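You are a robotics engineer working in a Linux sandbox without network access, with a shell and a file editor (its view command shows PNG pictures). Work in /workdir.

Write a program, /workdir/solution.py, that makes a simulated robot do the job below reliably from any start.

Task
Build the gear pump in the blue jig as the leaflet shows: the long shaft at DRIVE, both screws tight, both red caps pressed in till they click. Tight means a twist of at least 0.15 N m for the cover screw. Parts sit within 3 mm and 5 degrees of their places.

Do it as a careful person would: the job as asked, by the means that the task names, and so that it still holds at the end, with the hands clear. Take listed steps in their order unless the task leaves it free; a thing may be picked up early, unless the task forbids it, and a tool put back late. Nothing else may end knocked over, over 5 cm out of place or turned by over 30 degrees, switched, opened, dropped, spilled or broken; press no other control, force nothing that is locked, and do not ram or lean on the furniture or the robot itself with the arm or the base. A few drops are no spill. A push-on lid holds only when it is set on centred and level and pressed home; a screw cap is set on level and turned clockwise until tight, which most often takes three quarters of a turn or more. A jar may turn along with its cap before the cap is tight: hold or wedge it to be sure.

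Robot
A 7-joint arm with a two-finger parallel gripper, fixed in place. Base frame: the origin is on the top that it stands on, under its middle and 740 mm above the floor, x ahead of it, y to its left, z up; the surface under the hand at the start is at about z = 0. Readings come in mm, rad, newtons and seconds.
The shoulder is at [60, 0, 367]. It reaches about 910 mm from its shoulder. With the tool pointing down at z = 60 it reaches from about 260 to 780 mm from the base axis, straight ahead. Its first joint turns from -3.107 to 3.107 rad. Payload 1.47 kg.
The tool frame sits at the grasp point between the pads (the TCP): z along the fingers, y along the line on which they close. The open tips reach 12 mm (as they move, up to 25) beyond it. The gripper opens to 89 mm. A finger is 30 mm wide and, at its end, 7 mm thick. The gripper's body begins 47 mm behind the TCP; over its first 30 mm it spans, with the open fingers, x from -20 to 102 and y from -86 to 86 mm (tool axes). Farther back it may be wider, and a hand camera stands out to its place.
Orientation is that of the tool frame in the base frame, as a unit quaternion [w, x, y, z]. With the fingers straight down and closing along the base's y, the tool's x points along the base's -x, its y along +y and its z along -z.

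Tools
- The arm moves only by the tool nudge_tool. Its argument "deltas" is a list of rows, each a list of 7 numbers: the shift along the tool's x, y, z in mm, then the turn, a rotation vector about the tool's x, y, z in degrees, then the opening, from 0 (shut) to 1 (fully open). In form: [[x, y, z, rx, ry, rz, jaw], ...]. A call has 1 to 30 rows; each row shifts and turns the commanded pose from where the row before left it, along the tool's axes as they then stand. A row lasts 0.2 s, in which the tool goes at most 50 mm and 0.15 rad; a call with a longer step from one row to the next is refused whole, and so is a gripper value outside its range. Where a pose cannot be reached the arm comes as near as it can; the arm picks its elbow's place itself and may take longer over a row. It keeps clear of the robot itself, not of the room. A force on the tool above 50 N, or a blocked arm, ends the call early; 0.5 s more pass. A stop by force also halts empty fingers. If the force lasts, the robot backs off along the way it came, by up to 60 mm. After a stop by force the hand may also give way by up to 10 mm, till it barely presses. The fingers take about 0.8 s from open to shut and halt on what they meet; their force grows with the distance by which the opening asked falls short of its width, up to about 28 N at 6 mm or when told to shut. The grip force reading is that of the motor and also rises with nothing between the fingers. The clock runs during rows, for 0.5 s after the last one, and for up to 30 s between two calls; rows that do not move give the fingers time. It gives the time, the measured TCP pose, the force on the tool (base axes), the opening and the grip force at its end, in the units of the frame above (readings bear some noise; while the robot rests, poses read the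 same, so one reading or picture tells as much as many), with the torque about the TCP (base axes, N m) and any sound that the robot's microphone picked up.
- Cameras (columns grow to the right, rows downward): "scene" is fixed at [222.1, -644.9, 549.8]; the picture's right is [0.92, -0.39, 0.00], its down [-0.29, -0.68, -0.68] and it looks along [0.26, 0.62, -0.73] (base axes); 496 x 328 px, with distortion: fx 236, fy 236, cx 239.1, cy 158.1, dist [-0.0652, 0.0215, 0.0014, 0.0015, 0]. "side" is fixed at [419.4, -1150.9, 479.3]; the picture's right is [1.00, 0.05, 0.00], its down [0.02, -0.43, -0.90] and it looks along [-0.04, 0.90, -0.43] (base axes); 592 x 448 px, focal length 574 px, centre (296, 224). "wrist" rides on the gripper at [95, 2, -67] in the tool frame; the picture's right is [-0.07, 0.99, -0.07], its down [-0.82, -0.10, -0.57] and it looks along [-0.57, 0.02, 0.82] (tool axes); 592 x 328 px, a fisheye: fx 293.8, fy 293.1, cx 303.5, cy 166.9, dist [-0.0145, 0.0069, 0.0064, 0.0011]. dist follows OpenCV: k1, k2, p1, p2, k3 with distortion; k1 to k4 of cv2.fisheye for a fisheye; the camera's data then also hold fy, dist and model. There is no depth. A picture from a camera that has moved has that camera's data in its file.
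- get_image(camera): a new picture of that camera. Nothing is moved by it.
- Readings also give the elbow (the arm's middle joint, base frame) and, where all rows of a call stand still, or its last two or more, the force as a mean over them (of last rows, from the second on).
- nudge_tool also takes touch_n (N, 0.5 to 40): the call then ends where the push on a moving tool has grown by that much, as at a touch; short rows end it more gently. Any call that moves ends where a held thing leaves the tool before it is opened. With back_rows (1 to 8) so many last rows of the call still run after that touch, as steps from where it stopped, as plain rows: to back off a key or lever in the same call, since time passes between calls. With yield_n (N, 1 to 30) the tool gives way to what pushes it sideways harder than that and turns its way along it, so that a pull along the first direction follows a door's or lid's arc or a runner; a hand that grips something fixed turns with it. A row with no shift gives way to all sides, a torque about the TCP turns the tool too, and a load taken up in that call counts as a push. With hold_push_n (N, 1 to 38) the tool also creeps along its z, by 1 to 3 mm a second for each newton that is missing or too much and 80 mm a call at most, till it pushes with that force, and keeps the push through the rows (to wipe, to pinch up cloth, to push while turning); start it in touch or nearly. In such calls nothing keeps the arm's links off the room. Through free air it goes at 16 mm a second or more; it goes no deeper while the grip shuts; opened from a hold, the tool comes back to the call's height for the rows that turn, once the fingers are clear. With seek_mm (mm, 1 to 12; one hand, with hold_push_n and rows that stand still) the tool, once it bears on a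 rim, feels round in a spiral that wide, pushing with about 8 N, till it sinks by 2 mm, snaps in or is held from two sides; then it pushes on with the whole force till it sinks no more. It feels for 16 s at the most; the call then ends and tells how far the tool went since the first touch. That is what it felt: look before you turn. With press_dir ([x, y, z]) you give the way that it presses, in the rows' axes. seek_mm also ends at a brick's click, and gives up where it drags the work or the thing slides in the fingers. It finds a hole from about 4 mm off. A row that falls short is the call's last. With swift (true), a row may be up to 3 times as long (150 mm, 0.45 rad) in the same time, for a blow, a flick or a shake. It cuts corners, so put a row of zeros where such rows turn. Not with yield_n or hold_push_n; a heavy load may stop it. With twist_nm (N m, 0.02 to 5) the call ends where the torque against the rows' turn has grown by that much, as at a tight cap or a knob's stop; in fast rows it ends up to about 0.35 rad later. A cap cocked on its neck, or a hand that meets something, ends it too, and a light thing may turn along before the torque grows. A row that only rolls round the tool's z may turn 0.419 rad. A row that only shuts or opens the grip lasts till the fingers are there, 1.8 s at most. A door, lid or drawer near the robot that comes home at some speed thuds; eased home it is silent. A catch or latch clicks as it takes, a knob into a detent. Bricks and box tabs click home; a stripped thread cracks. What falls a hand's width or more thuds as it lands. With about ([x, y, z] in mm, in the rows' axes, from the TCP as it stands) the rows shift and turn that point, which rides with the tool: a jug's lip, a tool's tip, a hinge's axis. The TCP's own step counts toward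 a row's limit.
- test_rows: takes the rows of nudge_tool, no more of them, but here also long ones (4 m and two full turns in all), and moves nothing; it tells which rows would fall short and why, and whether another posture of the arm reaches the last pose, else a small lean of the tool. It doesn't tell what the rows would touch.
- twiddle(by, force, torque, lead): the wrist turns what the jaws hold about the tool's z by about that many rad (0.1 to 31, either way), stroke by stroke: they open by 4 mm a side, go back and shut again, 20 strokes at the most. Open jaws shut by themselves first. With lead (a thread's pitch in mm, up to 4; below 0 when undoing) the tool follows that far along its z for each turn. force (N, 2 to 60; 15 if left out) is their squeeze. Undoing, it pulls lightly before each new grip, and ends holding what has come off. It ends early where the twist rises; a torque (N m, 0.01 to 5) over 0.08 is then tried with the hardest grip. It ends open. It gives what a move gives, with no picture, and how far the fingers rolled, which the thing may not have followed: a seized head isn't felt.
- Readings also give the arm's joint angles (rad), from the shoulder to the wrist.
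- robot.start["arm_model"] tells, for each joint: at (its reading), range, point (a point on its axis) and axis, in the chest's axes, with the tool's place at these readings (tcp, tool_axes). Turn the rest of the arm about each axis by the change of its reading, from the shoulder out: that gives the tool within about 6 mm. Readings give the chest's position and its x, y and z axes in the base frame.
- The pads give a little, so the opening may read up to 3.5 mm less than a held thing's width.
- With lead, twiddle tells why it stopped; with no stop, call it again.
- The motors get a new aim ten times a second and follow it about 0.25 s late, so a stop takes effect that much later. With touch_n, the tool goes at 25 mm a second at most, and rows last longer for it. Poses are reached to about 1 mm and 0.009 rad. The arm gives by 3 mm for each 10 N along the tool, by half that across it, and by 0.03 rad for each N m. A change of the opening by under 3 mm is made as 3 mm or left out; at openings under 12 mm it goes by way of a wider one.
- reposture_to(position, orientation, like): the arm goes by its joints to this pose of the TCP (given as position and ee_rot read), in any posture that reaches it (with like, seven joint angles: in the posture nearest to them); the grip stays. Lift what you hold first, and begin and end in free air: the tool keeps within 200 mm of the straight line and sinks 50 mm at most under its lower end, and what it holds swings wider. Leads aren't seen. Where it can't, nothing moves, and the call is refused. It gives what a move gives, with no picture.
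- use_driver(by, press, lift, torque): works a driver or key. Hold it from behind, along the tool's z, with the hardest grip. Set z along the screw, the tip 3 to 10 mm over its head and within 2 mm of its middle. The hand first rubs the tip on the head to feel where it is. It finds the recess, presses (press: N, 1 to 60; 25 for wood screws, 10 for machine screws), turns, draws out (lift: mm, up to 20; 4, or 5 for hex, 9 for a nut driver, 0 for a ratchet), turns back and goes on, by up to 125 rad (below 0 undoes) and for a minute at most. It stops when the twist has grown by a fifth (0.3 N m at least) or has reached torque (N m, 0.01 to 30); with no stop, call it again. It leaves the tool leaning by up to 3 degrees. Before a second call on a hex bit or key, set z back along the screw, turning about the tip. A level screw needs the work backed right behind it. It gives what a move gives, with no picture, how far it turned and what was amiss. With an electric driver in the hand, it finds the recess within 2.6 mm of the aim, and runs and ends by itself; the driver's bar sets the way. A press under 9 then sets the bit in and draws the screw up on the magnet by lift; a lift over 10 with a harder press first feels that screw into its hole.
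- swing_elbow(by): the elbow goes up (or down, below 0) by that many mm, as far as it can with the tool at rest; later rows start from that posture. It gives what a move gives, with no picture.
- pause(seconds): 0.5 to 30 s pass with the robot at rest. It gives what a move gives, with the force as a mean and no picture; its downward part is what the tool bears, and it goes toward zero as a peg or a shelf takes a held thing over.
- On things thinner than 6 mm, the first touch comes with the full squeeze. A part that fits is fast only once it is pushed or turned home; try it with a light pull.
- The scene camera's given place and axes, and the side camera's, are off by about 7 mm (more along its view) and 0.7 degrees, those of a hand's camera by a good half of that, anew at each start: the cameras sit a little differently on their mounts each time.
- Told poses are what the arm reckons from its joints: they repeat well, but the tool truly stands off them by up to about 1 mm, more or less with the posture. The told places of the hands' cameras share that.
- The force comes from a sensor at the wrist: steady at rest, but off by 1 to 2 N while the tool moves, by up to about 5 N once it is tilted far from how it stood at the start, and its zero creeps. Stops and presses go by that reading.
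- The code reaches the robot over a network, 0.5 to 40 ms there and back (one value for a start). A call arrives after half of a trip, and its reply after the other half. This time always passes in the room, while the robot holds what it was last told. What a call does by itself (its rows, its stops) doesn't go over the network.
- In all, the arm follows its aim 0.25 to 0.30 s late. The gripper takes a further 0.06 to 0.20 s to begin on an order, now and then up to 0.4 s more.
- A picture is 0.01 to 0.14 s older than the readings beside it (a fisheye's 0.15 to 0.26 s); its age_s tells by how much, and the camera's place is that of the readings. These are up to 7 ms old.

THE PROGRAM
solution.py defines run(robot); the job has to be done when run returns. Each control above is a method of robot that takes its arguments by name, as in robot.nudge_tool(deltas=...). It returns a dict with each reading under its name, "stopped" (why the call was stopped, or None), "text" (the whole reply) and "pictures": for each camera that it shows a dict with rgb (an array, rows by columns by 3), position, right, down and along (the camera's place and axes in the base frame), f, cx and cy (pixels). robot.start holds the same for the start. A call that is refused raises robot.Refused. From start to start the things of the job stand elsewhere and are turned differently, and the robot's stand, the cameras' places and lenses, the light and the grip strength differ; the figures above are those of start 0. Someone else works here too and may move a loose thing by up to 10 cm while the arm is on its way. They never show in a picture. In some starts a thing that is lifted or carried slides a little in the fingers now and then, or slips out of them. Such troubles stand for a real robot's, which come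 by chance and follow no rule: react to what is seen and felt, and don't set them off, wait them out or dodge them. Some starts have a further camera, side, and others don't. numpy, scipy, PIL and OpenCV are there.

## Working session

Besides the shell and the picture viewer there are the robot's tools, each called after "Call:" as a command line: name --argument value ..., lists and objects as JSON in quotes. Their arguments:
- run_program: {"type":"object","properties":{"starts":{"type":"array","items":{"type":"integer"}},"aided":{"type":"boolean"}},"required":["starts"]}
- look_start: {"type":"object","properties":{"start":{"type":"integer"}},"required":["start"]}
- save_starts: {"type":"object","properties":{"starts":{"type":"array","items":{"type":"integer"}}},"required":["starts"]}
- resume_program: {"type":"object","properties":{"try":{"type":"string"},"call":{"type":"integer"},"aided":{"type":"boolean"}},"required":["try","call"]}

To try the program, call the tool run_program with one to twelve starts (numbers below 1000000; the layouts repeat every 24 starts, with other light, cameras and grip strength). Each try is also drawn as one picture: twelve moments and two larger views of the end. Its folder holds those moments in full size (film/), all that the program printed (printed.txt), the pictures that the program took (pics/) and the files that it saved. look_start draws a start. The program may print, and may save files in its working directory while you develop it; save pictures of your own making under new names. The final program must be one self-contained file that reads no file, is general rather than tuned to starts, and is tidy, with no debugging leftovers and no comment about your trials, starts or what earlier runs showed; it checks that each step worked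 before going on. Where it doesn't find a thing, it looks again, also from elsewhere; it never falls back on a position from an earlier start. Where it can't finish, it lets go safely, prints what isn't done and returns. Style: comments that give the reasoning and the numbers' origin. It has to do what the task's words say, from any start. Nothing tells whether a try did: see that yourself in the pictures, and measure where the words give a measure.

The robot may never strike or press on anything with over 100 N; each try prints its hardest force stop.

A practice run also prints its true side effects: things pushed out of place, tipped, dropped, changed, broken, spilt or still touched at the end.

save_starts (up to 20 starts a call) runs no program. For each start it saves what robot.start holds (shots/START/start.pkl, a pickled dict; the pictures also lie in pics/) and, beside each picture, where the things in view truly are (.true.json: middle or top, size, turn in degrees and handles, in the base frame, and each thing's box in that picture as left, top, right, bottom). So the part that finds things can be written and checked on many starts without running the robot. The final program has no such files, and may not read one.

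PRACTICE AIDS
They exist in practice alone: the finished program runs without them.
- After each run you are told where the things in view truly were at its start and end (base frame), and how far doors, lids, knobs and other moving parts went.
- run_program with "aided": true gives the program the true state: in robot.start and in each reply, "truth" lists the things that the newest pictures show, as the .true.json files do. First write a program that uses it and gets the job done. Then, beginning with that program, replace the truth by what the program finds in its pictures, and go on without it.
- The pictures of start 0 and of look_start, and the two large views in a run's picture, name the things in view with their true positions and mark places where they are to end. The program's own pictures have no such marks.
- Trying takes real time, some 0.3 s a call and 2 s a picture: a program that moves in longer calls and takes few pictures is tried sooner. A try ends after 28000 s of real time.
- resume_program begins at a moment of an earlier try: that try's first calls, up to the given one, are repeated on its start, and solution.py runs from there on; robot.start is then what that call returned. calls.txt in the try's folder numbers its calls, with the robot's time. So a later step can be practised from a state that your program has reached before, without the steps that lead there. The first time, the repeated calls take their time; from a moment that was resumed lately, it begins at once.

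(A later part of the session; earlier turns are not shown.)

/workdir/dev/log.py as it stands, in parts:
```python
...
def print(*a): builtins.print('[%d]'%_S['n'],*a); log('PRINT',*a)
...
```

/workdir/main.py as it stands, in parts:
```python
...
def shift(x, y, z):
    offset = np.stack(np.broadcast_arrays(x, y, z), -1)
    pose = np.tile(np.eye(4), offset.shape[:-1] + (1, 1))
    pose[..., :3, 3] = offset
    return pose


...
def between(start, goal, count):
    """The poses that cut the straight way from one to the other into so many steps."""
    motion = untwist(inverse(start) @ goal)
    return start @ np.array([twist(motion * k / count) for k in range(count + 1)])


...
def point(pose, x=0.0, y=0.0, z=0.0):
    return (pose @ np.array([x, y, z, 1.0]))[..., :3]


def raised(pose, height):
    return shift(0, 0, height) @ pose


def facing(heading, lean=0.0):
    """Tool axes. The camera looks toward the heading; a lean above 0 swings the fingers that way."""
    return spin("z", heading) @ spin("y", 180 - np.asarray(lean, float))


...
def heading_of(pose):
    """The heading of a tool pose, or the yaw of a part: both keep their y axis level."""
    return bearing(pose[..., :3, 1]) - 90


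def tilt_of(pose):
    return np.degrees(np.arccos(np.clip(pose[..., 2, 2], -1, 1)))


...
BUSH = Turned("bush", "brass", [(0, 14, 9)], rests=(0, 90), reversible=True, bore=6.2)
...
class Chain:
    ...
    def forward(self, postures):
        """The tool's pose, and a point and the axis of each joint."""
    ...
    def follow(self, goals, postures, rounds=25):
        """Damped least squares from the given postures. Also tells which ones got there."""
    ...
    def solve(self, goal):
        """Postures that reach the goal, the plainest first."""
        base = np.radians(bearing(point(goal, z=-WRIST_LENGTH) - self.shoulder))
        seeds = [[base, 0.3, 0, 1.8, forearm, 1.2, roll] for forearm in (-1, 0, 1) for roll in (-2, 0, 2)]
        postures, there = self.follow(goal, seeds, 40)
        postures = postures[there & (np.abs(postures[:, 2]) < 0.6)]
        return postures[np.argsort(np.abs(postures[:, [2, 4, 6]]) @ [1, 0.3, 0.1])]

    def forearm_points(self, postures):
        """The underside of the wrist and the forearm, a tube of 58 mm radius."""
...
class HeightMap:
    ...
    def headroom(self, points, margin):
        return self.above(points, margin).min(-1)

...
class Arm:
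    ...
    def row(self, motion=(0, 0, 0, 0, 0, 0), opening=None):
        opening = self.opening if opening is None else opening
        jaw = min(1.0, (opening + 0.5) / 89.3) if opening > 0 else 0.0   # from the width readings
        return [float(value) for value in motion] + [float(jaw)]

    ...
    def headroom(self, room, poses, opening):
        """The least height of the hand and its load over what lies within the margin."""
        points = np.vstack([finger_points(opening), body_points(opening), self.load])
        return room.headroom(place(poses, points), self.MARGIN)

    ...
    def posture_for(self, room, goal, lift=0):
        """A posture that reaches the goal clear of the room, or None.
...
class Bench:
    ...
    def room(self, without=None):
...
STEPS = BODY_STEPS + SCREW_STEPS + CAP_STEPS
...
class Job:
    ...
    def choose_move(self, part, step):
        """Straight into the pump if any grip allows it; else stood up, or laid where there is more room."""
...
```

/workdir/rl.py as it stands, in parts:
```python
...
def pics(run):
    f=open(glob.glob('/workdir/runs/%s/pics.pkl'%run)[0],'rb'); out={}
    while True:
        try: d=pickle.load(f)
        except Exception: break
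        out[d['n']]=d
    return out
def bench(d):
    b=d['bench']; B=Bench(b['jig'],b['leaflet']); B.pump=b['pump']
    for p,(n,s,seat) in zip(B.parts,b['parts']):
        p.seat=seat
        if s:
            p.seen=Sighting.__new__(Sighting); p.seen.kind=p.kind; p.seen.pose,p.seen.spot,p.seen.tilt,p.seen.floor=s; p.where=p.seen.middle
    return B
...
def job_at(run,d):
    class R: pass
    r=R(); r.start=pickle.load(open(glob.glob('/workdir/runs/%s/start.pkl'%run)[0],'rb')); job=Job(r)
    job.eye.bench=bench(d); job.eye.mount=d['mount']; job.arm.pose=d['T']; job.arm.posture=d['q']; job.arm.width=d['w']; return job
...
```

Call:
resume_program --try "032_start31" --call 650 --aided true

```text
start 31: the program ran to its end; ended at 1476 s after 331 calls; force stops 0; side effects: none; picture: runs/037_start31/film.png
truly, at the start (base frame, mm): pump end plate middle [537.0, 114.0, 8.0], turned 124.0 degrees; pump housing middle [609.0, -126.0, 8.0], turned 158.0 degrees; drive gear middle [708.0, -207.0, 32.0], turned -144.0 degrees; idler gear middle [867.0, -117.0, 19.0], turned -109.0 degrees; pump cover middle [356.0, -16.0, 7.0], turned 4.0 degrees; bearing bush middle [513.0, -137.0, 6.0], turned 104.0 degrees; pump dowel middle [712.0, -21.0, 24.0], turned 2.0 degrees; bearing bush middle [641.0, 12.0, 6.0], turned -163.0 degrees; pump dowel middle [756.0, -19.0, 24.0], turned 2.0 degrees; cover screw middle [790.0, 32.0, 4.0], turned -40.0 degrees; cover screw middle [859.0, 29.0, 4.0], turned -76.0 degrees; port cap middle [659.0, -41.0, 7.0], turned 98.0 degrees; port cap middle [745.0, 70.0, 17.0], turned 2.0 degrees
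truly, at the end (base frame, mm): pump end plate middle [553.0, -7.0, 18.0], turned -179.0 degrees; pump housing middle [552.0, -7.0, 36.0], turned -179.0 degrees; drive gear middle [540.0, -7.0, 48.0], turned -89.0 degrees; idler gear middle [565.0, -7.0, 35.0], turned 4.0 degrees; pump cover middle [552.0, -7.0, 53.0], turned 2.0 degrees; bearing bush middle [540.0, -7.0, 20.0], turned 125.0 degrees; pump dowel middle [520.0, -24.0, 34.0], turned -9.0 degrees; bearing bush middle [565.0, -6.0, 20.0], turned -163.0 degrees; pump dowel middle [585.0, 10.0, 34.0], turned 1.0 degrees; cover screw middle [586.0, -22.0, 45.0], turned -134.0 degrees; cover screw middle [519.0, 9.0, 45.0], turned 168.0 degrees; port cap middle [659.0, -41.0, 7.0], turned 98.0 degrees; port cap middle [745.0, 70.0, 17.0], turned 2.0 degrees; yellow hex key middle [860.0, 79.0, 61.0], turned 2.0 degrees; leaflet middle [529.0, 329.0, 131.0], turned -2.0 degrees
[0] resume (np.float64(1.1532562594670936), '032_start31', 653)
[867] tightening the screws: the key has slid in the fingers and is taken anew
[982] built
```

Call:
resume_program --try "032_start36" --call 683 --aided true

```text
start 36: the program ran to its end; ended at 2424 s after 886 calls; force stops 2, the hardest at 66 N; side effects: none; picture: runs/038_start36/film.png
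truly, at the start (base frame, mm): pump end plate middle [191.0, -329.0, -1.0], turned 13.0 degrees; pump housing middle [378.0, -149.0, -1.0], turned 167.0 degrees; drive gear middle [342.0, -473.0, 24.0], turned 142.0 degrees; idler gear middle [460.0, -531.0, 17.0], turned -46.0 degrees; pump cover middle [154.0, -158.0, -1.0], turned 141.0 degrees; bearing bush middle [292.0, -436.0, -3.0], turned 20.0 degrees; pump dowel middle [475.0, -418.0, 15.0], turned -46.0 degrees; bearing bush middle [470.0, -233.0, -3.0], turned -54.0 degrees; pump dowel middle [506.0, -449.0, 15.0], turned -46.0 degrees; cover screw middle [584.0, -444.0, -5.0], turned -2.0 degrees; cover screw middle [646.0, -526.0, -5.0], turned -144.0 degrees; port cap middle [517.0, -245.0, -2.0], turned 146.0 degrees; port cap middle [565.0, -381.0, 8.0], turned -46.0 degrees
truly, at the end (base frame, mm): pump end plate middle [379.0, -289.0, 9.0], turned -46.0 degrees; pump housing middle [378.0, -289.0, 27.0], turned 133.0 degrees; drive gear middle [369.0, -280.0, 40.0], turned -180.0 degrees; idler gear middle [387.0, -298.0, 27.0], turned -38.0 degrees; pump cover middle [378.0, -289.0, 45.0], turned -48.0 degrees; bearing bush middle [387.0, -298.0, 11.0], turned 41.0 degrees; pump dowel middle [344.0, -276.0, 25.0], turned -35.0 degrees; bearing bush middle [370.0, -280.0, 11.0], turned -67.0 degrees; pump dowel middle [412.0, -302.0, 25.0], turned -36.0 degrees; cover screw middle [310.0, -405.0, -5.0], turned -176.0 degrees; cover screw middle [289.0, -377.0, -5.0], turned -155.0 degrees; port cap middle [517.0, -245.0, -2.0], turned 146.0 degrees; port cap middle [565.0, -381.0, 8.0], turned -46.0 degrees; yellow hex key middle [649.0, -461.0, 52.0], turned -45.0 degrees; leaflet middle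 [571.0, -71.0, 123.0], turned -50.0 degrees
[0] resume (np.float64(0.37416573867738806), '032_start36', 688)
[1528] tightening the screws: the key has slid in the fingers and is taken anew
[1575] olution.py", line 2392, in tighten_screws
    self.hand.take(key, move._replace(opening=40))
  File "solution.py", line 1854, in take
    arm.settle(inverse(way_out) @ self.hover(way_out @ tool, move.opening, 25))
  File "solution.py", line 1847, in hover
    arm.travel(room, above, 0 if self.part else opening)
  File "solution.py", line 697, in travel
    self.move(goal)
  File "solution.py", line 566, in move
    return self.run(rows, **options)
  File "solution.py", line 541, in run
    self.take(self.robot.nudge_tool(deltas=rows[first:first + 30], **options))
  File "solution.py", line 2452, in call
    if _S['t']>_S.get('cap',2600): raise RuntimeError('time cap')
RuntimeError: time cap
```

```bash
cd /workdir && cat > tv <<'EOF'
#!/bin/bash
W=170 ./ev $1 $2 $3 | grep -v RECOG | sed -E 's/^ //; s/^([0-9]+) [0-9.]+ /\1 /; s/TURN //; s/depth /d/; s/twist /t/; s/ F \[[^]]*\]//; s/stopped in row.*/STOP/; s/^[0-9]+ 60 yaw -/@/; s/ head \[([^ ]+ [^ ]+) [^]]*\]/ h\1/; s/ t-?0.0[0-4]//; s/ tip / /' | awk '{k=$0; if (k ~ /^@(1[12]|1[78])[0-9] d[45]/) {print "."} else print}' | tr '\n' '|' | sed -E 's/\|([0-9]+ [A-Z])/\n\1/g; s/ \|/|/g; s/\|\.\|/../g'; echo
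EOF
./tv 036_start28 646 1010; echo; ./tv 038_start36 688 900; grep -n "above 50\|50 N\|blocked" runs/038_start36/log.txt | cut -c1-220
```

```text
658 TAMP screw -3.8
661 TAMP screw -3.7|@60 d12.3 [0. 0.] h32.3 -16.5 
694 FELT [0. -0.9 0.2]|@60 d4.2 [0. -0.9] h32.3 -16.5|@120 d6.1 [-0.3 -1.7] h31.9 -17.3|@179 d9.3 [0.4 -2.3] h31.1 -16.7 
718 FELT [0.4 -3.9 -2.7]|@60 d12.2 [0.4 -3.9] h31.1 -16.7 
740 FELT [0.4 -4.1 -2.8]|@60 d12.2 [0.4 -4.1] h31.1 -16.7 
762 FELT [0.4 -3.9 -2.8]|@60 d12.2 [0.4 -3.9] h31.1 -16.7 
782 FELT [0.4 -3.8 -2.9]|@60 d12.6 [0.4 -3.8] h31.1 -16.7 
807 FELT [0.4 -10. -4.7]|@60 d11.6 [0.4 -10.] h31.1 -16.7 
827 FELT [0.4 -10.1 -4.9]|@60 d11.8 [0.4 -10.1] h31.1 -16.7 
847 FELT [0.4 -9.9 -4.8]|@60 d12.1 [0.4 -9.9] h31.1 -16.7 
868 FELT [0.4 -9.9 -4.8]|@60 d11.8 [0.4 -9.9] h31.1 -16.7 
888 FELT [0.4 -9.9 -4.8]|@60 d12.3 [0.4 -9.9] h31.1 -16.7 
909 FELT [0.4 -9.4 -5.1]|@60 d11.3 [0.4 -9.4] h31.1 -16.7 
929 FELT [0.4 -9.6 -4.9]|@60 d2.6 t0.05 [0.4 -9.6] h31.1 -16.7..@180 d7.7 [0.1 -10.9] h30.6 -16.6 
954 FELT [0.1 -12.7 -6.5]|@60 d11.1 [0.1 -12.7] h30.6 -16.6 
975 FELT [0.1 -12.2 -6.3]|@60 d6.2 [0.1 -12.2] h30.6 -16.6|@120 d7.4 [-0.1 -12.5] h30.3 -16.9 
998 FELT [-0.1 -12.3 -6.5]|@60 d7.9 [-0.1 -12.3] h30.3 -16.9|

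700 TAMP screw -3.6
703 TAMP screw -4.2|@60 d12.3 [0. 0.] h32.6 -17.5 
737 FELT [0. -0.5 -0.8]|@60 d12.1 [0. -0.5] h32.6 -17.5 
759 FELT [0. -0.6 -0.9]|@60 d12.8 [0. -0.6] h32.6 -17.5 
781 FELT [0. -0.8 -1.1]|@60 d6.3 [0. -0.8] h32.6 -17.5|@120 d9.2 [-0.2 -0.8] h32.4 -17.4 
806 FELT [-0.2 -6.1 -5.]|@60 d12.7 [-0.2 -6.1] h32.4 -17.4 
828 FELT [-0.2 -6.6 -5.]|@60 d12.0 [-0.2 -6.6] h32.4 -17.4 
850 FELT [-0.2 -6.5 -5.]|@59 d11.8 [-0.2 -6.5] h32.4 -17.4 
872 FELT [-0.2 -6.3 -5.1]|@60 d12.8 [-0.2 -6.3] h32.4 -17.4 
894 FELT [-0.2 -6.5 -4.9]|@60 d12.0 [-0.2 -6.5] h32.4 -17.4|
```

```bash
cd /workdir && cat runs/03[0-9]*/log.txt | grep -o "stopped in row [0-9]*: [^;]*" | sed -E 's/row [0-9]+//; s/[0-9.]+/N/g' | sort | uniq -c; grep -H -B2 "force on the tool [^c]" runs/03[28]*/log.txt | sed -E 's/  +/ /g; s/runs\///; s/\/log.txt//' | cut -c1-200
```

```text
      2 stopped in : the arm was blocked
   1768 stopped in : the force on the tool changed by as much as was asked
      1 stopped in : the force on the tool passed its limit at N N (the readings are from after the stop)
      5 stopped in : the held thing left the tool
      6 stopped in : the torque 
     17 stopped in : the torque g
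     23 stopped in : the torque grew by the amount asked
032_start36- 328 426.0 fit/advance/insert/lower/press/ease [ 0.2 0.3 49.3] F [0.6 0.8 6.3] Tz -0.04 w 54.0 
032_start36- 329 427.1 fit/advance/insert/lower/press/ease [ 0. 0.3 49.3] F [ 0.4 -1.6 11.4] Tz 0.03 w 54.0 
032_start36: 330 428.6 fit/advance/insert/lower/press/ease [-0.4 -0.1 48.8] F [-0.1 -1.2 -3.3] Tz -0.01 w 54.0 stopped in row 3: the force on the tool passed its limit at 50 N (the readings are from a
```

```bash
cd /workdir && ./tv 037_start31 646 1010
```

```text
665 TAMP screw 5.1
668 TAMP screw 4.9|@61 d4.4 t-0.06 [0. 0.] h33.2 -16.1...|@241 d4.5 t-0.06 [0.3 -0.2] h33.1 -16.5|@60 d-1.6 t-0.06 [0.3 -0.3] h33.2 -16.5 
713 FELT [0.3 -6.5 -1.5]|@60 d4.9 t-0.07 [0.3 -6.5] h33.2 -16.5...|@241 d4.5 t-0.07 [1. -6.] h32.9 -16.4|@60 d4.5 t-0.08 [1.1 -6.1] h33. -16.3...|@240 d4.5 t-0.08 [1.2 -6.] h33. -16.4|@60 d4.8 [1.1 -6.] h33.1 -16.4...|@241 d4.5 t-0.09 [1.2 -5.9] h33.2 -16.5|@60 d5.0 t-0.07 [1.2 -5.9] h33.1 -16.5...|@240 d4.8 t-0.06 [1.3 -5.7] h33.2 -16.5|@60 d4.9 t-0.07 [1.4 -5.6] h33.1 -16.6...|@240 d4.7 [1.4 -5.5] h33.2 -16.5|@52 d4.6 t-0.07 [1.4 -5.5] h33.2 -16.5 STOP|771 6 yaw -57 d4.8 t0.26 [1.4 -5.5] h33.2 -16.5|772 6 yaw -63 d4.7 t0.33 [1.4 -5.5] h33.2 -16.5|773 -2 yaw -62 d4.8 [1.4 -5.5] h33.2 -16.5|@60 d-0.1 [1.4 -5.5] h-33.1 15.4 
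798 FELT [1.4 -10.5 -2.6]|@60 d0.0 t-0.08 [1.4 -10.5] h-33.1 15.4|@60 d4.3 t-0.07 [1.4 -9.3] h-33.1 15.4...|@240 d4.5 [0.8 -9.4] h-33. 15.9|@60 d4.5 t-0.07 [0.9 -9.5] h-32.9 15.9...|@240 d4.0 t-0.07 [0.9 -9.5] h-32.9 16.|@60 d4.4 t-0.06 [1.1 -9.7] h-32.8 16.2..@180 d3.8 t-0.05 [1.1 -9.8] h-32.8 16.1|@240 d4.1 [1.2 -9.9] h-32.9 16.1|@60 d4.4 t-0.06 [1.3 -9.9] h-32.8 16.2..@180 d3.5 [1.3 -10.] h-32.8 16.1|@240 d3.8 [1.4 -10.1] h-32.8 16.2|@60 d1.0 t-0.07 [1.5 -10.2] h-32.8 16.3|@120 d1.9 [1.5 -10.2] h-32.8 16.3 
867 FELT [1.5 -13.2 -3.2]
867 PRINT tightening the screws: the key has slid in the fingers and is taken anew
887 FELT [1.5 -18.1 -3.8]
891 STOWED d46.3 [-5.1 0.8 1.3]
904 TAMP screw 1.6|@60 d1.2 t-0.05 [0. 0.] h-33.1 15.4|@120 d3.0 [0. 0.] h-33.1 15.4..@240 d4.6 t-0.07 [0.3 -0.3] h-33.6 16.1|@60 d1.5 t-0.05 [0.7 -0.8] h-33.1 16.5|@120 d1.5 [0.7 -0.8] h-33.1 16.5 
946 FELT [0.7 -0.1 0.2]|@60 d3.4 t-0.05 [0.7 -0.1] h-33.1 16.5..@166 d5.0 t-0.05 [1.3 0.4] h-33.3 16.8 STOP|954 6 yaw -172 d5.0 t0.15 [0.8 0.4] h-32.9 16.6|955 6 yaw -178 d5.1 t0.26 [0.8 0.4] h-32.9 16.6|956 6 yaw -184 d5.1 t0.33 [0.8 0.4] h-32.9 16.6|957 -2 yaw -182 d5.0 t-0.06 [0.8 0.4] h-32.9 16.6 
967 STOWED d46.0 [-1.2 3. 0.9]
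974 TAMP screw 0.1
982 PRINT built|
```

```bash
cd /workdir && W=210 ./lg 032_start32 112 142 | sed 's/fit\///; s/advance\///'; cat src/04_camera.py | sed -n 1,130p
```

```text
 112 171.3 insert/let_go/jaws [3. 0.2 27.1] F [0.4 -0.3 0.1] Tz 0.01 w 60.9 
 113 172.9 insert/let_go [2.7 0.8 72.7] F [0.5 -0.3 -0.2] Tz 0.01 w 60.9 
 114 174.5 secure/tamp/hover/travel [0.4 0.2 61.9] F [0.3 -0.2 0.1] Tz 0.00 w 0.0 
 115 176.8 secure/tamp/feel [0.3 -0.6 41.9] F [0.1 -0.2 0.8] Tz 0.00 w 0.0 stopped in row 9: the force on the tool changed by as much as was asked; the commanded pose now lies on the row's line, as far alon
 116 177.7 secure/tamp [-0. 0.3 61.7] F [0.5 -0.5 -0.3] Tz 0.00 w 0.0 
 116 177.7 TAMP end plate -0.3
 117 179.5 secure/inspect/look/travel [-49.6 -11.1 95.8] F [0.2 -0.3 -0.3] Tz 0.01 w 0.0 
 119 180.2 secure/inspect/look/picture PIC
 119 180.2 PUMP True [0.5 0.3 -1. 0.1] slid [0.6 0.3] q 0.82
 120 183.1 find/close_views/travel [-203.4 -117.5 89.2] F [0.3 -0.5 -0.3] Tz -0.03 w 0.0 
 121 184.1 find/close_views/travel [-202.7 -117.8 89.1] F [0.1 -0.6 0.] Tz -0.03 w 0.0 
 123 184.8 find/close_views/picture PIC
 124 184.8 find/close_views/travel reposture_to REFUSED it found no way there; nothing moved
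 125 188.7 find/close_views/travel/glide [-230.7 -161.6 87.3] F [0.3 -0.1 -0.4] Tz 0.00 w 0.0 
 126 189.6 find/close_views/travel [-231.1 -162.2 85.6] F [0.4 -0.1 -0.3] Tz -0.01 w 0.0 
 128 190.4 find/close_views/picture PIC
 128 190.4 RECOGNISE 2 views 0s bush [-176.7 -160.8 -3.] T0 ev6.6
 128 190.4 MOVE bush 14s seat=None pick h151 l7 place h-164 l7 w18.0 open28.0 short-0.0 top in tool [-0.9 0. 14.] [-0. 130. -10.]
 128 190.4 PRINT bush: no clear way was found for the arm
 129 208.6 find/close_views/travel/glide [-234.1 -173.4 95.6] F [0.3 -0.2 -0.2] Tz 0.00 w 0.0 
 130 212.0 find/close_views/travel [-192. -99.2 95.6] F [0.1 -0.8 -0.3] Tz -0.06 w 0.0 
 131 213.0 find/close_views/travel [-190.8 -99.2 80.3] F [0. -0.6 -0.1] Tz -0.05 w 0.0 
 133 213.7 find/close_views/picture PIC
 134 215.2 find/close_views/travel/glide [-191.2 -99.5 125.2] F [0. -0.5 0.1] Tz -0.06 w 0.0 
 135 215.2 find/close_views/travel reposture_to REFUSED it found no way there; nothing moved
 136 217.9 find/close_views/travel/glide [-177.8 -147.7 158.4] F [0.4 -0.4 0.1] Tz 0.02 w 0.0 
 137 219.3 find/close_views/travel [-190.3 -151. 141.6] F [0.2 -0.4 -0.1] Tz 0.02 w 0.0 
 137 219.3 PRINT bush: the arm did not get to its pose ()
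 137 219.3 PRINT bush: the camera cannot get near enough
 137 219.3 PRINT bush: the camera cannot get near enough
 137 219.3 PRINT bush: the camera cannot get near enough
 137 219.3 PRINT bush: the camera cannot get near enough
 137 219.3 PRINT bush: the camera cannot get near enough
 137 219.3 PRINT bush: the camera cannot get near enough
 137 219.3 PRINT bush: the camera cannot get near enough
 137 219.3 PRINT bush: the camera cannot get near enough
 137 219.3 PRINT Stopped: bush: no success in 10 attempts. Not done: bush, bush, dowel, dowel, housing, drive gear, idler gear, cover, screw, screw, cap, cap.
 138 250.1 retire [-190.4 -151. 141.7] F [0.1 -0.3 -0.1] Tz 0.01 w 0.0 
 139 251.4 retire/jaws [-190.4 -151. 141.6] F [0. -0.2 0.] Tz 0.01 w 59.8 
# ---------------------------------------------------------------------------------------------
# Pictures
# ---------------------------------------------------------------------------------------------

def ramp(values, low, high):
    return np.clip((values - low) / (high - low), 0, 1)


class View:
    """A picture with its camera. Colours are kept as logarithms: light then only adds to them."""

    def __init__(self, picture, mount=np.eye(4), hand=None):
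        self.picture = picture
        axes = np.array([picture["right"], picture["down"], picture["along"]]).T
        self.told = rigid(picture["position"], axes)
        self.pose = self.told @ mount
        # The 6 keeps the grain in black areas from turning into large steps.
        self.colour = np.log(cv2.GaussianBlur(picture["rgb"].astype(np.float32), (0, 0), 0.6) + 6)
        self.clear = np.zeros(self.colour.shape[:2], np.uint8)
        self.clear[3:-3, 3:-3] = 1
        self.top_colour, self.materials = None, {}
        if hand is not None:
            self.mask_hand(*hand)

    def mask_hand(self, tool, opening):
        """Blanks the fingers and their links, with room for the error of the camera's mount."""
        inner, tip = opening / 2, tip_reach(opening)
        slack = 1.0 if np.abs(self.pose - self.told).max() > 1e-6 else 5.0
        for side in (-1, 1):
            for outer, near, far in ((7, 0, 15), (13, 14, 40), (20, 33, 55), (45, 50, 75)):
                corners = block((-16 - slack, 16 + slack), (inner - slack, inner + outer + slack),
                                (tip - far, tip - near + slack), 100) * [1, side, 1]
                self.cover(place(tool, corners))

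    def cover(self, points, rim=0):
        """Blanks a small convex thing, and so many pixels round it."""
        hull = cv2.convexHull(np.round(self.project(points)).astype(np.int32))
        cv2.fillConvexPoly(self.clear, hull, 0)
        cv2.polylines(self.clear, [hull], True, 0, 2 * rim + 1)

    def blank(self, corners):
        """Blanks a flat polygon; its sides are curved in the picture."""
        cv2.fillPoly(self.clear, [np.round(self.project(sides(corners, 0, 5)[:, :3])).astype(np.int32)], 0)

    def copy(self):
        twin = copy.copy(self)
        twin.clear = self.clear.copy()
        return twin

    def learn_materials(self, top_points):
        """Maps from 0 to 255 of how well each pixel fits each material, given points of the bench top.

        Colours are taken relative to that top's, which cancels the light and the camera's cast.
        """
        pixels = self.project(top_points)
        samples = self.sample(self.colour, pixels)[self.shows(pixels)]
        self.top_colour = np.median(samples if len(samples) > 5 else self.colour[self.clear > 0], 0)
        red, green, blue = cv2.split(cv2.GaussianBlur(self.colour, (0, 0), 0.7) - self.top_colour)
        warm, yellow = red - green, green - blue
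        grey = ramp(np.hypot(warm - 0.09, yellow + 0.05), 0.4, 0.2)
        # The top is a little green even in shadow, and bare steel is not.
        steel = grey * ramp(0.6 * warm - 0.4 * yellow, 0.005, 0.06)
        maps = {
            "red": ramp(warm, 0.35, 0.9),
            "yellow": ramp(yellow, 0.3, 0.6),
            "brass": ramp(warm + yellow, 0.15, 0.4) * ramp(warm, 0.9, 0.6) * ramp(warm, -0.05, 0.1),
            "green": ramp(-warm, 0.1, 0.25) * ramp(yellow, -0.05, 0.08),
            "black": grey * ramp(green, -0.3, -0.9),
            "grey": grey,
            "steel": steel,
            "bright": steel * ramp(green, -0.7, -0.3)}
        self.materials = {name: np.round(255 * image).astype(np.uint8) for name, image in maps.items()}

    def tinted(self, material):
        """This view with the material's map as a fourth colour, to bring out the outline of such a part."""
        twin = copy.copy(self)
        tint = np.float32(0.3 / 255) * self.materials[material]
        if material == "yellow":        # strong enough to outweigh the edges between the handle's facets
            _, green, blue = cv2.split(np.exp(self.colour - self.top_colour))
            tint = np.log(1 + 4 * np.maximum(green - blue, 0))
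        twin.colour = np.dstack([self.colour, self.top_colour.mean() + tint])
        return twin

    @property
    def eye(self):
        return point(self.pose)

    def project(self, points, pose=None):
        pose = self.pose if pose is None else pose
        x, y, z = np.moveaxis((points - pose[:3, 3]) @ pose[:3, :3], -1, 0)
        lens = self.picture
        off_axis = np.arctan2(np.hypot(x, y), z)
        if lens.get("model") == "fisheye":
            bent = off_axis * np.polyval([*lens["dist"][::-1], 1], off_axis ** 2)
            u, v = np.array([x, y]) * bent / (np.hypot(x, y) + 1e-9)
        else:
            k1, k2, p1, p2, k3 = lens["dist"] if lens.get("dist") is not None else np.zeros(5)
            x, y = np.array([x, y]) / np.maximum(z, 1)
            r2 = x * x + y * y
            radial = np.polyval([k3, k2, k1, 1], r2)
            u = x * radial + 2 * p1 * x * y + p2 * (r2 + 2 * x * x)
            v = y * radial + p1 * (r2 + 2 * y * y) + 2 * p2 * x * y
        pixels = np.stack([lens["cx"] + lens["f"] * u, lens["cy"] + lens.get("fy", lens["f"]) * v], -1)
        # Beyond 1.05 rad the fisheye's corners are black and the other lens models fold back.
        return np.where(off_axis[..., None] < 1.05, pixels, pixels * 0 + 5000 * unit(np.stack([u, v], -1)))

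    @staticmethod
    def sample(image, pixels, method=cv2.INTER_LINEAR):
        # cv2.remap takes maps of under 32767 rows, so the pixels go in as rows of 512.
        flat = pixels.reshape(-1, 2).astype(np.float32)
        padded = np.vstack([flat, np.zeros((512 - len(flat) % 512, 2), np.float32)]).reshape(-1, 512, 2)
        values = cv2.remap(image, padded, None, method, borderMode=cv2.BORDER_REPLICATE)
        return values.reshape(-1, *image.shape[2:])[:len(flat)].reshape(pixels.shape[:-1] + image.shape[2:])

    def shows(self, pixels):
        return self.sample(self.clear, pixels, cv2.INTER_NEAREST) > 0

    def plan(self, images, frame, xs, ys):
        """The images as seen from straight above, on the plane z = 0 of the frame, and what of it is in view."""
        strips = np.array_split(np.stack(np.meshgrid(xs, ys, [0]), -1)[:, :, 0], 8)
        pixels = np.concatenate([self.project(place(frame, strip)).astype(np.float32) for strip in strips])
        return [self.sample(image, pixels) for image in images] + [self.shows(pixels)]

    def trace(self, pose, edges):
        """Where the edges of a thing at this pose fall in the picture, and their normals there."""
        pixels = self.project(place(pose, edges[:, :3]))
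        along = unit(self.project(place(pose, edges[:, :3] + 0.1 * edges[:, 3:])) - pixels)
        return pixels, along[..., ::-1] * [1, -1]

    def support(self, pixels, normals):
```

```bash
cd /workdir && cat > t28.py <<'EOF'
from rl import *
np.set_printoptions(precision=2, suppress=True, linewidth=200)
D=pics('032_start32')
for n in (119,123,128,133):
    d=D[n]; print(n,point(d['T']),'h',heading_of(d['T']),'tilt',180-tilt_of(d['T']),d['q'],'cam',point(d['T'],95,0,-80))
B=bench(d); print(point(B.jig),heading_of(B.jig),point(B.jig,-190.3,-151,141.6))
EOF
python3 t28.py; ls runs/032_start32/film; cat tools.py | head -30; cat t22.py
```

```text
119 [ 301.2 -241.7   96.6] h -219.92094927860546 tilt 18.132602810681675 [-0.96  0.17  0.13  2.93 -0.07 -0.27 -0.07] cam [ 351.38 -283.62  202.19]
123 [ 118.9 -201.4   89.9] h -259.85373978143014 tilt 22.626837065756263 [-1.27 -0.12  0.01  3.07 -1.69  0.32  1.76] cam [ 160.74 -265.81  187.5 ]
128 [  67.1 -210.5   86.4] h -259.6964569546559 tilt 22.64680141313056 [-0.39 -0.5  -2.18  3.03 -1.66  0.05  0.49] cam [  50.29 -285.64  183.85]
133 [ 140.6 -197.4   81.2] h -259.8997046239529 tilt 34.85848169933533 [-0.73  0.07 -0.06  2.95 -1.26  0.64  1.75] cam [ 205.99 -258.04  167.64]
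[ 342.89 -270.56    0.78] -47.33677730660213 [ 102.89 -232.95  142.38]
00_0s.png
01_11s.png
02_30s.png
03_45s.png
04_56s.png
05_70s.png
06_86s.png
07_97s.png
08_141s.png
09_161s.png
10_209s.png
11_251s.png
import numpy as np, cv2, pickle, json
from scipy.spatial.transform import Rotation as Rot
np.set_printoptions(precision=2, suppress=True, linewidth=160)
def proj(P,X):
    A=np.array([P['right'],P['down'],P['along']]); c=(np.asarray(X,float)-P['position'])@A.T
    x,y,z=c[...,0],c[...,1],c[...,2]; m=P.get('model')
    if m=='fisheye':
        r=np.hypot(x,y)+1e-9; t=np.arctan2(r,z); k=P['dist']; t2=t*t
        s=t*(1+t2*(k[0]+t2*(k[1]+t2*(k[2]+t2*k[3]))))/r; u,v=x*s,y*s
    else:
        u,v=x/z,y/z
        if m=='radial':
            k1,k2,p1,p2,k3=P['dist']; r2=u*u+v*v; s=1+r2*(k1+r2*(k2+r2*k3))
            u,v=u*s+2*p1*u*v+p2*(r2+2*u*u),v*s+p1*(r2+2*v*v)+2*p2*u*v
    return np.stack([P['cx']+P['f']*u,P['cy']+P.get('fy',P['f'])*v],-1)
def ortho(P,c,yaw,w,h,res=0.2,grid=10):
    a=np.radians(yaw); ex=np.array([np.cos(a),np.sin(a),0]); ey=np.array([-ex[1],ex[0],0])
    u=(np.arange(int(w/res))+.5)*res-w/2; v=h/2-(np.arange(int(h/res))+.5)*res
    X=np.array(c,float)+u[None,:,None]*ex+v[:,None,None]*ey
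    q=proj(P,X).astype(np.float32)
    im=cv2.remap(np.ascontiguousarray(P['rgb'][:,:,::-1]),q[...,0],q[...,1],cv2.INTER_CUBIC)
    if grid:
        o=im.copy()
        for x in np.arange(-200,201,grid):
            col=(0,0,255) if x==0 else (0,255,255)
            cv2.line(o,(int((x+w/2)/res),0),(int((x+w/2)/res),9999),col,1); cv2.line(o,(0,int((h/2-x)/res)),(9999,int((h/2-x)/res)),col,1)
        im=cv2.addWeighted(im,.75,o,.25,0)
    return im
def gam(im,g=0.6): return (255*(im/255.)**g).astype(np.uint8)
def L(run,n): 
from t19 import *
from collections import Counter
def why(job,part,goals,most=400):
    B=job.bench; jy=heading_of(B.jig); P=Planner(job.arm,B.room(part)); C=Counter(); seen=set()
    for number,pose,grip,w,o in P.picks(part.seen,goals):
        if number in seen: continue
        seen.add(number); a=pose@grip; key='w%.0f pick l%.0f place l%.0f'%(w,lean_of(a),lean_of(goals.poses[0]@grip))
        if not P.reaches(a): C[key+' pick unreachable']+=1; continue
        tools=goals.poses@grip; ok=np.isfinite(P.awkwardness(tools)); f=ok&(P.finger_room(tools,w+7,1.6)>=-goals.short); b=f&(P.body_room(tools,w+7,1.6)>=-goals.short)
        C[key+(' awk' if not ok.any() else ' finger' if not f.any() else ' body' if not b.any() else ' OK' if any(P.reaches(t) for t in tools[b]) else ' unreachable')]+=1
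        if len(seen)>most: break
    for k in sorted(C): print('   ',k,C[k])
if __name__=='__main__':
    job,B=mk(2); jy=heading_of(B.jig)
    for step in STEPS[:6]:
        p=next(p for p in B.parts if p.kind is step.kind and p.seat is None); p.seen=None; p.seat=shift(*step.seat)
    part=next(p for p in B.parts if p.kind is DRIVE_GEAR)
    put(part,B.top@shift(-28,-119,0)@spin('z',-22),115)
    print('seat'); why(job,part,job.seat_goals(STEPS[6]),4000)
    print('up'); why(job,part,job.resting_goals(DRIVE_GEAR,np.eye(4)),4000)
```

```bash
cd /workdir && cp "runs/032_start32/film/$(ls runs/032_start32/film | tail -1)" v/a.png
```

```text
(no output)
```

View /workdir/v/a.png

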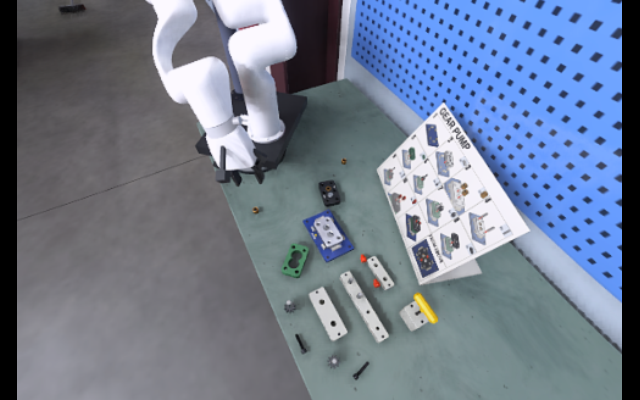

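```bash
cd /workdir && grep -c REFUSED runs/03[0-2]*/log.txt | grep -v ":0"; grep -H -B1 -A1 "REFUSED\|was blocked" runs/03[0-2]*/log.txt | grep -v start32 | sed -E 's/  +/ /g; s/runs\///; s/\/log.txt//' | cut -c1-170 | head -30; cat > t28.py <<'EOF'
from rl import *
np.set_printoptions(precision=2, suppress=True, linewidth=200)
Q=np.array([d['q'] for r in glob.glob('runs/032*') for d in pics(r[5:]).values()])
print(len(Q)); print(np.percentile(Q,[0,0.5,2,10,90,98,99.5,100],axis=0))
job=job_at('032_start32',pics('032_start32')[119]); c=job.arm.chain
print(c.points, c.axes, c.low, c.high)
for r in (220,240,260,280,300,330):
    print(r,[ (lambda s: s[0][3].round(2) if len(s) else None)(c.solve(shift(60+r,0,z)@facing(180,l))) for l in (0,20) for z in (20,70,120,200)])
EOF
python3 t28.py
```

```text
runs/030_start0/log.txt:2
runs/030_start1/log.txt:2
runs/030_start10/log.txt:3
runs/030_start12/log.txt:2
runs/030_start13/log.txt:1
runs/030_start2/log.txt:3
runs/030_start4/log.txt:2
runs/030_start5/log.txt:1
runs/030_start6/log.txt:2
runs/030_start7/log.txt:1
runs/030_start8/log.txt:4
runs/032_start24/log.txt:2
runs/032_start28/log.txt:5
runs/032_start29/log.txt:5
runs/032_start30/log.txt:4
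runs/032_start31/log.txt:4
runs/032_start32/log.txt:3
runs/032_start34/log.txt:5
runs/032_start35/log.txt:4
runs/032_start36/log.txt:4
030_start0- 43 53.3 survey/sweep/visit/picture PIC
030_start0: 44 53.3 survey/sweep/visit/travel reposture_to REFUSED it found no way there; nothing moved
030_start0- 45 60.5 survey/sweep/visit/travel [-169.2 50.6 171.5] F [ 0. -0.2 0.6] Tz 0.00 w 0.0 
--
030_start0- 473 611.6 fit/advance/insert/hover/travel/move [141.9 29. 156.3] F [ 0.3 0.2 -0.1] Tz -0.02 w 12.8 
030_start0: 474 611.6 fit/advance/insert/hover/travel reposture_to REFUSED it found no way there; nothing moved
030_start0- 475 616.6 fit/advance/insert/hover/travel [ 36. -36.2 156.6] F [-0.8 -0.5 0. ] Tz -0.09 w 12.8 
--
030_start1- 421 546.3 fit/advance/lay_down/hover/travel/move [279.8 -71.8 110.7] F [-0.4 0.8 -0.8] Tz -0.04 w 29.6 
030_start1: 422 546.3 fit/advance/lay_down/hover/travel reposture_to REFUSED it found no way there; nothing moved
030_start1- 423 552.9 fit/advance/lay_down/hover/travel [ -7.2 -133.9 111.4] F [-2.9 0.8 -0.8] Tz -0.36 w 29.6 
--
030_start1- 634 839.5 fit/advance/insert/hover/travel/move [ 17.8 -129.1 112.3] F [-0.1 0.4 -0.7] Tz 0.00 w 12.8 
030_start1: 635 839.5 fit/advance/insert/hover/travel reposture_to REFUSED it found no way there; nothing moved
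030_start1- 636 846.1 fit/advance/insert/hover/travel [-100.5 55.3 96.9] F [-3. 0.8 -0.5] Tz -0.38 w 12.8 
--
030_start10- 579 761.6 fit/advance/insert/hover/travel/move [ 305.9 -112.6 144.8] F [ 0. 0.6 -0.2] Tz -0.01 w 12.8 
030_start10: 580 761.6 fit/advance/insert/hover/travel reposture_to REFUSED it found no way there; nothing moved
030_start10- 581 768.2 fit/advance/insert/hover/travel [ 57.5 -68.7 107.5] F [-0.2 0.6 -0.3] Tz -0.07 w 12.8 
--
030_start10- 619 819.8 fit/advance/lay_down/hover/travel/move [383.6 -12.3 183.1] F [-0.3 0.5 -0.1] Tz -0.05 w 48.3 
030_start10: 620 819.8 fit/advance/lay_down/hover/travel reposture_to REFUSED it found no way there; nothing moved
030_start10- 621 824.6 fit/advance/lay_down/hover/travel [ -2.7 132.8 182.5] F [-0.6 0.5 -0.2] Tz 0.06 w 48.3 
--
030_start10- 648 858.6 fit/advance/insert/hover/travel/move [ 14.1 146. 126.6] F [0.1 0.8 0.2] Tz 0.01 w 12.8 
030_start10: 649 858.6 fit/advance/insert/hover/travel reposture_to REFUSED it found no way there; nothing moved
030_start10- 650 865.1 fit/advance/insert/hover/travel [-90.1 -39.2 109.4] F [-0.6 0.6 -0.2] Tz 0.10 w 12.8 
--
030_start12- 686 909.5 fit/advance/lay_down/hover/travel/move [ 42.6 -154.3 181.8] F [-1.7 -1.4 0.1] Tz -0.16 w 29.6 
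030_start12: 687 909.5 fit/advance/lay_down/hover/travel reposture_to REFUSED it found no way there; nothing moved
1042
[[-2.66 -1.26 -2.22  0.07 -2.5  -1.04 -2.93]
 [-2.12 -0.72 -0.38  0.76 -2.29 -0.66 -2.89]
 [-1.57 -0.54 -0.24  0.84 -1.66 -0.63 -2.73]
 [-1.16 -0.04 -0.06  1.25 -0.95 -0.16 -1.63]
 [-0.02  1.02  0.05  2.86  1.    0.9   1.39]
 [ 0.23  1.28  0.38  3.05  1.56  1.39  2.4 ]
 [ 0.69  1.51  0.93  3.07  2.24  1.76  2.82]
 [ 2.    1.66  1.14  3.09  2.36  2.22  2.96]]
[[  59.9    -0.12  367.1 ]
 [  59.9    -0.12  367.1 ]
 [  54.01   30.58  658.5 ]
 [  66.79  -20.02  664.1 ]
 [ 143.   -327.64  512.8 ]
 [ 143.   -327.64  512.8 ]
 [ 161.08 -401.35  415.7 ]] [[ 0.    0.    1.  ]
 [ 0.98  0.19  0.  ]
 [-0.02  0.1   0.99]
 [ 0.97  0.24 -0.01]
 [ 0.19 -0.76 -0.62]
 [ 0.97  0.24  0.  ]
 [-0.    0.   -1.  ]] [-3.05 -2.02 -3.05 -0.05 -3.05 -1.66 -3.05] [3.05 2.06 3.05 3.16 3.05 3.11 3.05]
220 [np.float64(3.02), None, None, np.float64(3.05), np.float64(2.77), np.float64(2.81), np.float64(2.82), np.float64(2.77)]
240 [np.float64(2.96), np.float64(3.03), np.float64(3.06), np.float64(2.99), np.float64(2.7), np.float64(2.75), np.float64(2.76), np.float64(2.7)]
260 [np.float64(2.9), np.float64(2.97), np.float64(2.99), np.float64(2.93), np.float64(2.64), np.float64(2.68), np.float64(2.69), np.float64(2.64)]
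280 [np.float64(2.84), np.float64(2.9), np.float64(2.92), np.float64(2.87), np.float64(2.57), np.float64(2.61), np.float64(2.62), np.float64(2.57)]
300 [np.float64(2.78), np.float64(2.84), np.float64(2.85), np.float64(2.81), np.float64(2.5), np.float64(2.54), np.float64(2.55), np.float64(2.5)]
330 [np.float64(2.69), np.float64(2.74), np.float64(2.75), np.float64(2.71), np.float64(2.4), np.float64(2.43), np.float64(2.44), np.float64(2.39)]
```

```bash
cd /workdir && cat ed.py; sed -n 1,200p t19.py; cat > t28.py <<'EOF'
from rl import *
np.set_printoptions(precision=2, suppress=True, linewidth=200)
D=pics('032_start32')
job=job_at('032_start32',D[128]); B=job.bench; arm=job.arm
part=min((p for p in B.parts if p.kind is BUSH),key=lambda p:p.where[0]); m=job.choose_move(part,STEPS[1]); room=B.room(part); tool=m.pose@m.grip
goal=raised(tool,max(25,12-arm.headroom(room,tool,m.opening))); post=arm.posture_for(room,goal); print(point(goal),post); self=arm; opening=m.opening
ends = np.stack([self.pose, goal])
start, end = ends = raised(ends, np.maximum(0, self.MARGIN - self.headroom(room, ends, opening)))
for level in np.arange(ends[:, 2, 3].min(), 560, 45):
    tops = raised(ends, np.maximum(0, level - ends[:, 2, 3]))
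    both, there = self.chain.follow(tops, [self.posture, post], 12)
    postures = np.linspace(*both, 41)
    across = self.chain.forward(postures)[0]
    across[[0, -1]] = np.where(there[:, None, None], tops, across[[0, -1]])
    way = np.concatenate([between(start, across[0], 5), across, between(across[-1], end, 5)])
    h=self.headroom(room, way, opening)
    print(level,there,h.min(),h.argmin(),room.headroom(self.chain.forearm_points(postures[1:]), 0).min())
EOF
python3 t28.py
```

```text
import glob
def sub(p,a,b,end=None):
    p=glob.glob('/workdir/src/%02d*'%p)[0] if isinstance(p,int) else p
    s=open(p).read(); assert s.count(a)==1,(p,a,s.count(a))
    if end: i=s.index(a); j=s.index(end,i+len(a)) if end!='EOF' else len(s); s=s[:i]+b+s[j:]
    else: s=s.replace(a,b)
    open(p,'w').write(s)
"""planner test on benches made from the truth; args: start[:seed]"""
from rl import *
import json,os
def truth(s):
    out={}
    for f in glob.glob('/workdir/shots/%d/pics/*.true.json'%s):
        d=json.load(open(f))
        for t in (d if isinstance(d,list) else d['things']): out[t['name'],tuple(t['centre'])]=t
    return list(out.values())
def put(p,spot,tilt,floor=-np.inf):
    s=p.seen=Sighting.__new__(Sighting); s.kind=p.kind; s.spot=spot; s.tilt=tilt; s.floor=floor; s.pose=spot@p.kind.resting(tilt); p.where=s.middle
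def mk(s,seed=0):
    class R: pass
    r=R(); r.start=pickle.load(open('/workdir/shots/%d/start.pkl'%s,'rb')); job=Job(r); T=truth(s); rng=np.random.default_rng(seed*100+s)
    ds=[t for t in T if t['name']=='pump dowel' and t['tilt']<5]; yaw=ds[0]['yaw']; ds.sort(key=lambda t:np.dot(t['centre'],point(spin('z',yaw),1)))
    jig=shift(*ds[0]['centre'])@spin('z',yaw)@shift(-159,20,-15); top=raised(jig,-10)
    L=[t for t in T if t['name']=='leaflet']; L=shift(*L[0]['centre'][:2],top[2,3])@spin('z',L[0]['yaw'])@shift(0,-94.5,0) if L else top@shift(60,215,0)
    B=job.eye.bench=Bench(jig,L); put(B.key,jig@shift(310,75,-6)@spin('z',90),0,jig[2,3]+40)
    for t in T:
        K=NAMES.get(t['name']); p=next((p for p in B.parts if p.kind is K and not p.seen),None)
        if not p: continue
        c=np.array(t['centre']); tilt=min(K.rests,key=lambda x:min(abs(x-t['tilt']),abs(180-x-t['tilt']) if K.reversible else 999))
        h=[h for h in B.holes(K) if np.linalg.norm((point(h[0])-c)[:2])<4]
        if h and tilt==0 or h and K is SCREW: put(p,h[0][0],0,h[0][1]); continue
        off={SCREW:107*rng.choice([-1,1]),CAP:180}.get(K,90*rng.choice([-1,1])) if tilt%180 else 0
        put(p,shift(*c[:2],top[2,3])@spin('z',t['yaw']+off),tilt)
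    for p in B.parts[:-1]:
        if p.seen and p.seen.floor>-np.inf: continue
        base=p.seen.spot if p.seen else top@shift(150,-60,0); tilt=p.seen.tilt if p.seen else p.kind.rests[-1]
        if seed and len(p.kind.rests)>1 and rng.random()<.4 and p.kind is not BUSH: tilt=rng.choice(p.kind.rests)
        room=B.room(p); old=p.seen
        for k in range(300):
            a=(40 if seed or not old else k/5); put(p,shift(*rng.uniform(-a,a,2),0)@base@spin('z',rng.uniform(-1,1)*(180 if seed else k*2)),tilt)
            pts=place(p.seen.pose,np.vstack([p.kind.skin,(p.kind.skin+p.kind.skin[::-1])/2])); pts[:,2]=top[2,3]+1
            if room.headroom(pts,4 if seed else 0)>0 and np.linalg.norm((p.where-job.arm.chain.shoulder)[:2])<825: break
        else: p.seen=old
    return job,B
def from_run(run):
    D=pics(run); d=next(d for d in D.values() if 'find/' in d['tag']); job=job_at(run,d); return job,job.bench
def trip(job,room,tool,w,least):
    arm=job.arm; goal=raised(tool,max(least,12-arm.headroom(room,tool,w))); q=arm.posture_for(room,goal)
    if q is None: raise NoWay('hover unreachable')
    job.last=(room,goal,q,w); arm.route(room,goal,q,w); arm.pose,arm.posture=goal,q
def test(arg,verbose):
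    job,B=from_run(arg) if '_' in arg else mk(*map(int,arg.split(':'))); jy=heading_of(B.jig); out=[]; t0=time.time(); JP=lambda p:point(inverse(B.jig),*p)[:2].round().astype(int)
    for step in STEPS:
        ps=[p for p in B.parts if p.kind is step.kind and p.seen]
        if not ps: out.append(step.kind.name+' lost'); continue
        seq=''; first=None
        for k in range(7):
            part=min(ps,key=lambda p:p.seen.tilt>20); K=part.kind; T=tilt_of(part.seen.pose); room=B.room(part); first=first or '%s T%.0f%s a%.0f'%(K.name,T,JP(part.seen.middle),wrap(bearing(part.seen.pose[:3,2])-jy))
            try:
                m=job.choose_move(part,step)
                if not m:
                    a,b=Planner(job.arm,room).rake(part.seen); seq+='R'
                    rod=place(part.seen.pose,[[0,0,5],[0,0,K.length-5]] if not isinstance(K,Slab) else [[-19,0,0],[19,0,0]])*[1,1,0]; c=[15*np.sign(lean_of(a)),0,tip_reach(0)]
                    new=shoved(rod,np.linspace(point(a,*c),point(b,*c),30)[None]*[1,1,0],(27 if isinstance(K,Slab) else K.sections[:,2].mean())+7)[0,-1]
                    if verbose: print('   RAKE',K.name,'h%.0f l%.0f'%(wrap(heading_of(a)-jy),lean_of(a)),*place(inverse(B.jig),[point(a,*c),point(b,*c),*rod,*new])[:,:2].round())
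                    M=shift(*new[0])@spin('z',bearing(new[1]-new[0])-bearing(rod[1]-rod[0]))@shift(*-rod[0]); put(part,M@part.seen.spot,part.seen.tilt); continue
                a,b=m.pose@m.grip,m.goal@m.grip
                if verbose: print('   %s T%.0f seat=%s pick h%.0f l%.0f r%.2f place h%.0f l%.0f w%.0f open%.0f short%.0f'%(K.name,T,m.step and m.step.seat[:2],wrap(heading_of(a)-jy),lean_of(a),a[2,1],wrap(heading_of(b)-jy),lean_of(b),m.width,m.opening,m.short),JP(point(m.goal)) if not m.step else '')
                job.arm.load=np.zeros((0,3)); wo=job.hand.way_out(np.vstack([place(a,finger_points(m.opening)),place(m.pose,K.skin)])); trip(job,B.room(),wo@a,m.opening,25)
                job.arm.load=place(inverse(m.grip),K.skin); trip(job,room,b,m.width,m.step.mouth-m.step.seat[2]+10 if m.step else 15)
            except Setback as e:
                seq+='!!'+str(e)[:22]
                if verbose==2: return job,part,step
                break
            seq+='S' if m.step is step else 'P' if m.step else 'U' if tilt_of(m.goal)<40<T else 'L'
            if m.step is step: break
            tg=tilt_of(m.goal); mid=point(m.goal,z=K.length/2)
            if m.step: put(part,m.goal,0,m.goal[2,3]+7)
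            elif tg<40: put(part,shift(*mid[:2],B.top[2,3])@spin('z',heading_of(m.goal)),0)
            else: put(part,shift(*mid[:2],B.top[2,3])@spin('z',bearing(m.goal[:3,2])),min(K.rests,key=lambda x:abs(x-tg)+99*(x==115)) if not(K.reversible and tg>100) else tg)
        else: seq+='!!loop'
        if len(seq)>2: out.append(first+' '+seq)
        part.seen=None; part.seat=shift(*step.seat)@spin('z',np.random.uniform(0,36)*(K is DRIVE_GEAR))
        if step is SCREW_STEPS[-1]:
            P=Planner(job.arm,B.room(B.key)); m=P.move(B.key.seen,job.seat_goals(KEY_BACK))
            if not m: out.append('!!key'); continue
            st=[P.stroke(point(B.pump,*s.spot),m.grip,18)[1] for s in SCREW_STEPS]
            if min(st)<240: out.append('strokes %s'%st)
    print(arg,'%.0fs'%(time.time()-t0),'; '.join(out),flush=True)
if __name__=='__main__':
    for a in sys.argv[1:]:
        try: test(a,len(sys.argv)==2)
        except Exception as e:
            import traceback; print(a,traceback.format_exc()[-400:])
[ 105.8  -252.15   43.63] [-1.4   0.25  0.    2.86 -0.04  0.15 -0.  ]
43.6251769952302 [ True  True] 26.38255057495553 46 -329.93385625310157
88.62517699523019 [ True  True] 26.382550574955545 52 -324.59750557553866
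133.6251769952302 [False  True] 26.382550574955552 52 -419.86918307009466
178.62517699523016 [False  True] 26.382550574955552 52 -475.97353603050465
223.62517699523016 [False  True] 26.38255057495558 52 -479.84770183475814
268.62517699523016 [ True  True] 26.382550574955552 52 -479.2801068412783
313.62517699523016 [ True  True] 26.382550574955552 52 -469.1217453342601
358.62517699523016 [ True  True] 26.382550574955552 52 -467.2420965055725
403.62517699523016 [ True  True] 26.382550574955552 52 -451.5207332967857
448.62517699523016 [ True  True] 26.382550574955552 52 -433.9402028498836
493.62517699523016 [ True  True] 26.382550574955438 52 -414.0307261068705
538.6251769952302 [ True  True] 26.382550574955495 52 -406.2031106318884
```

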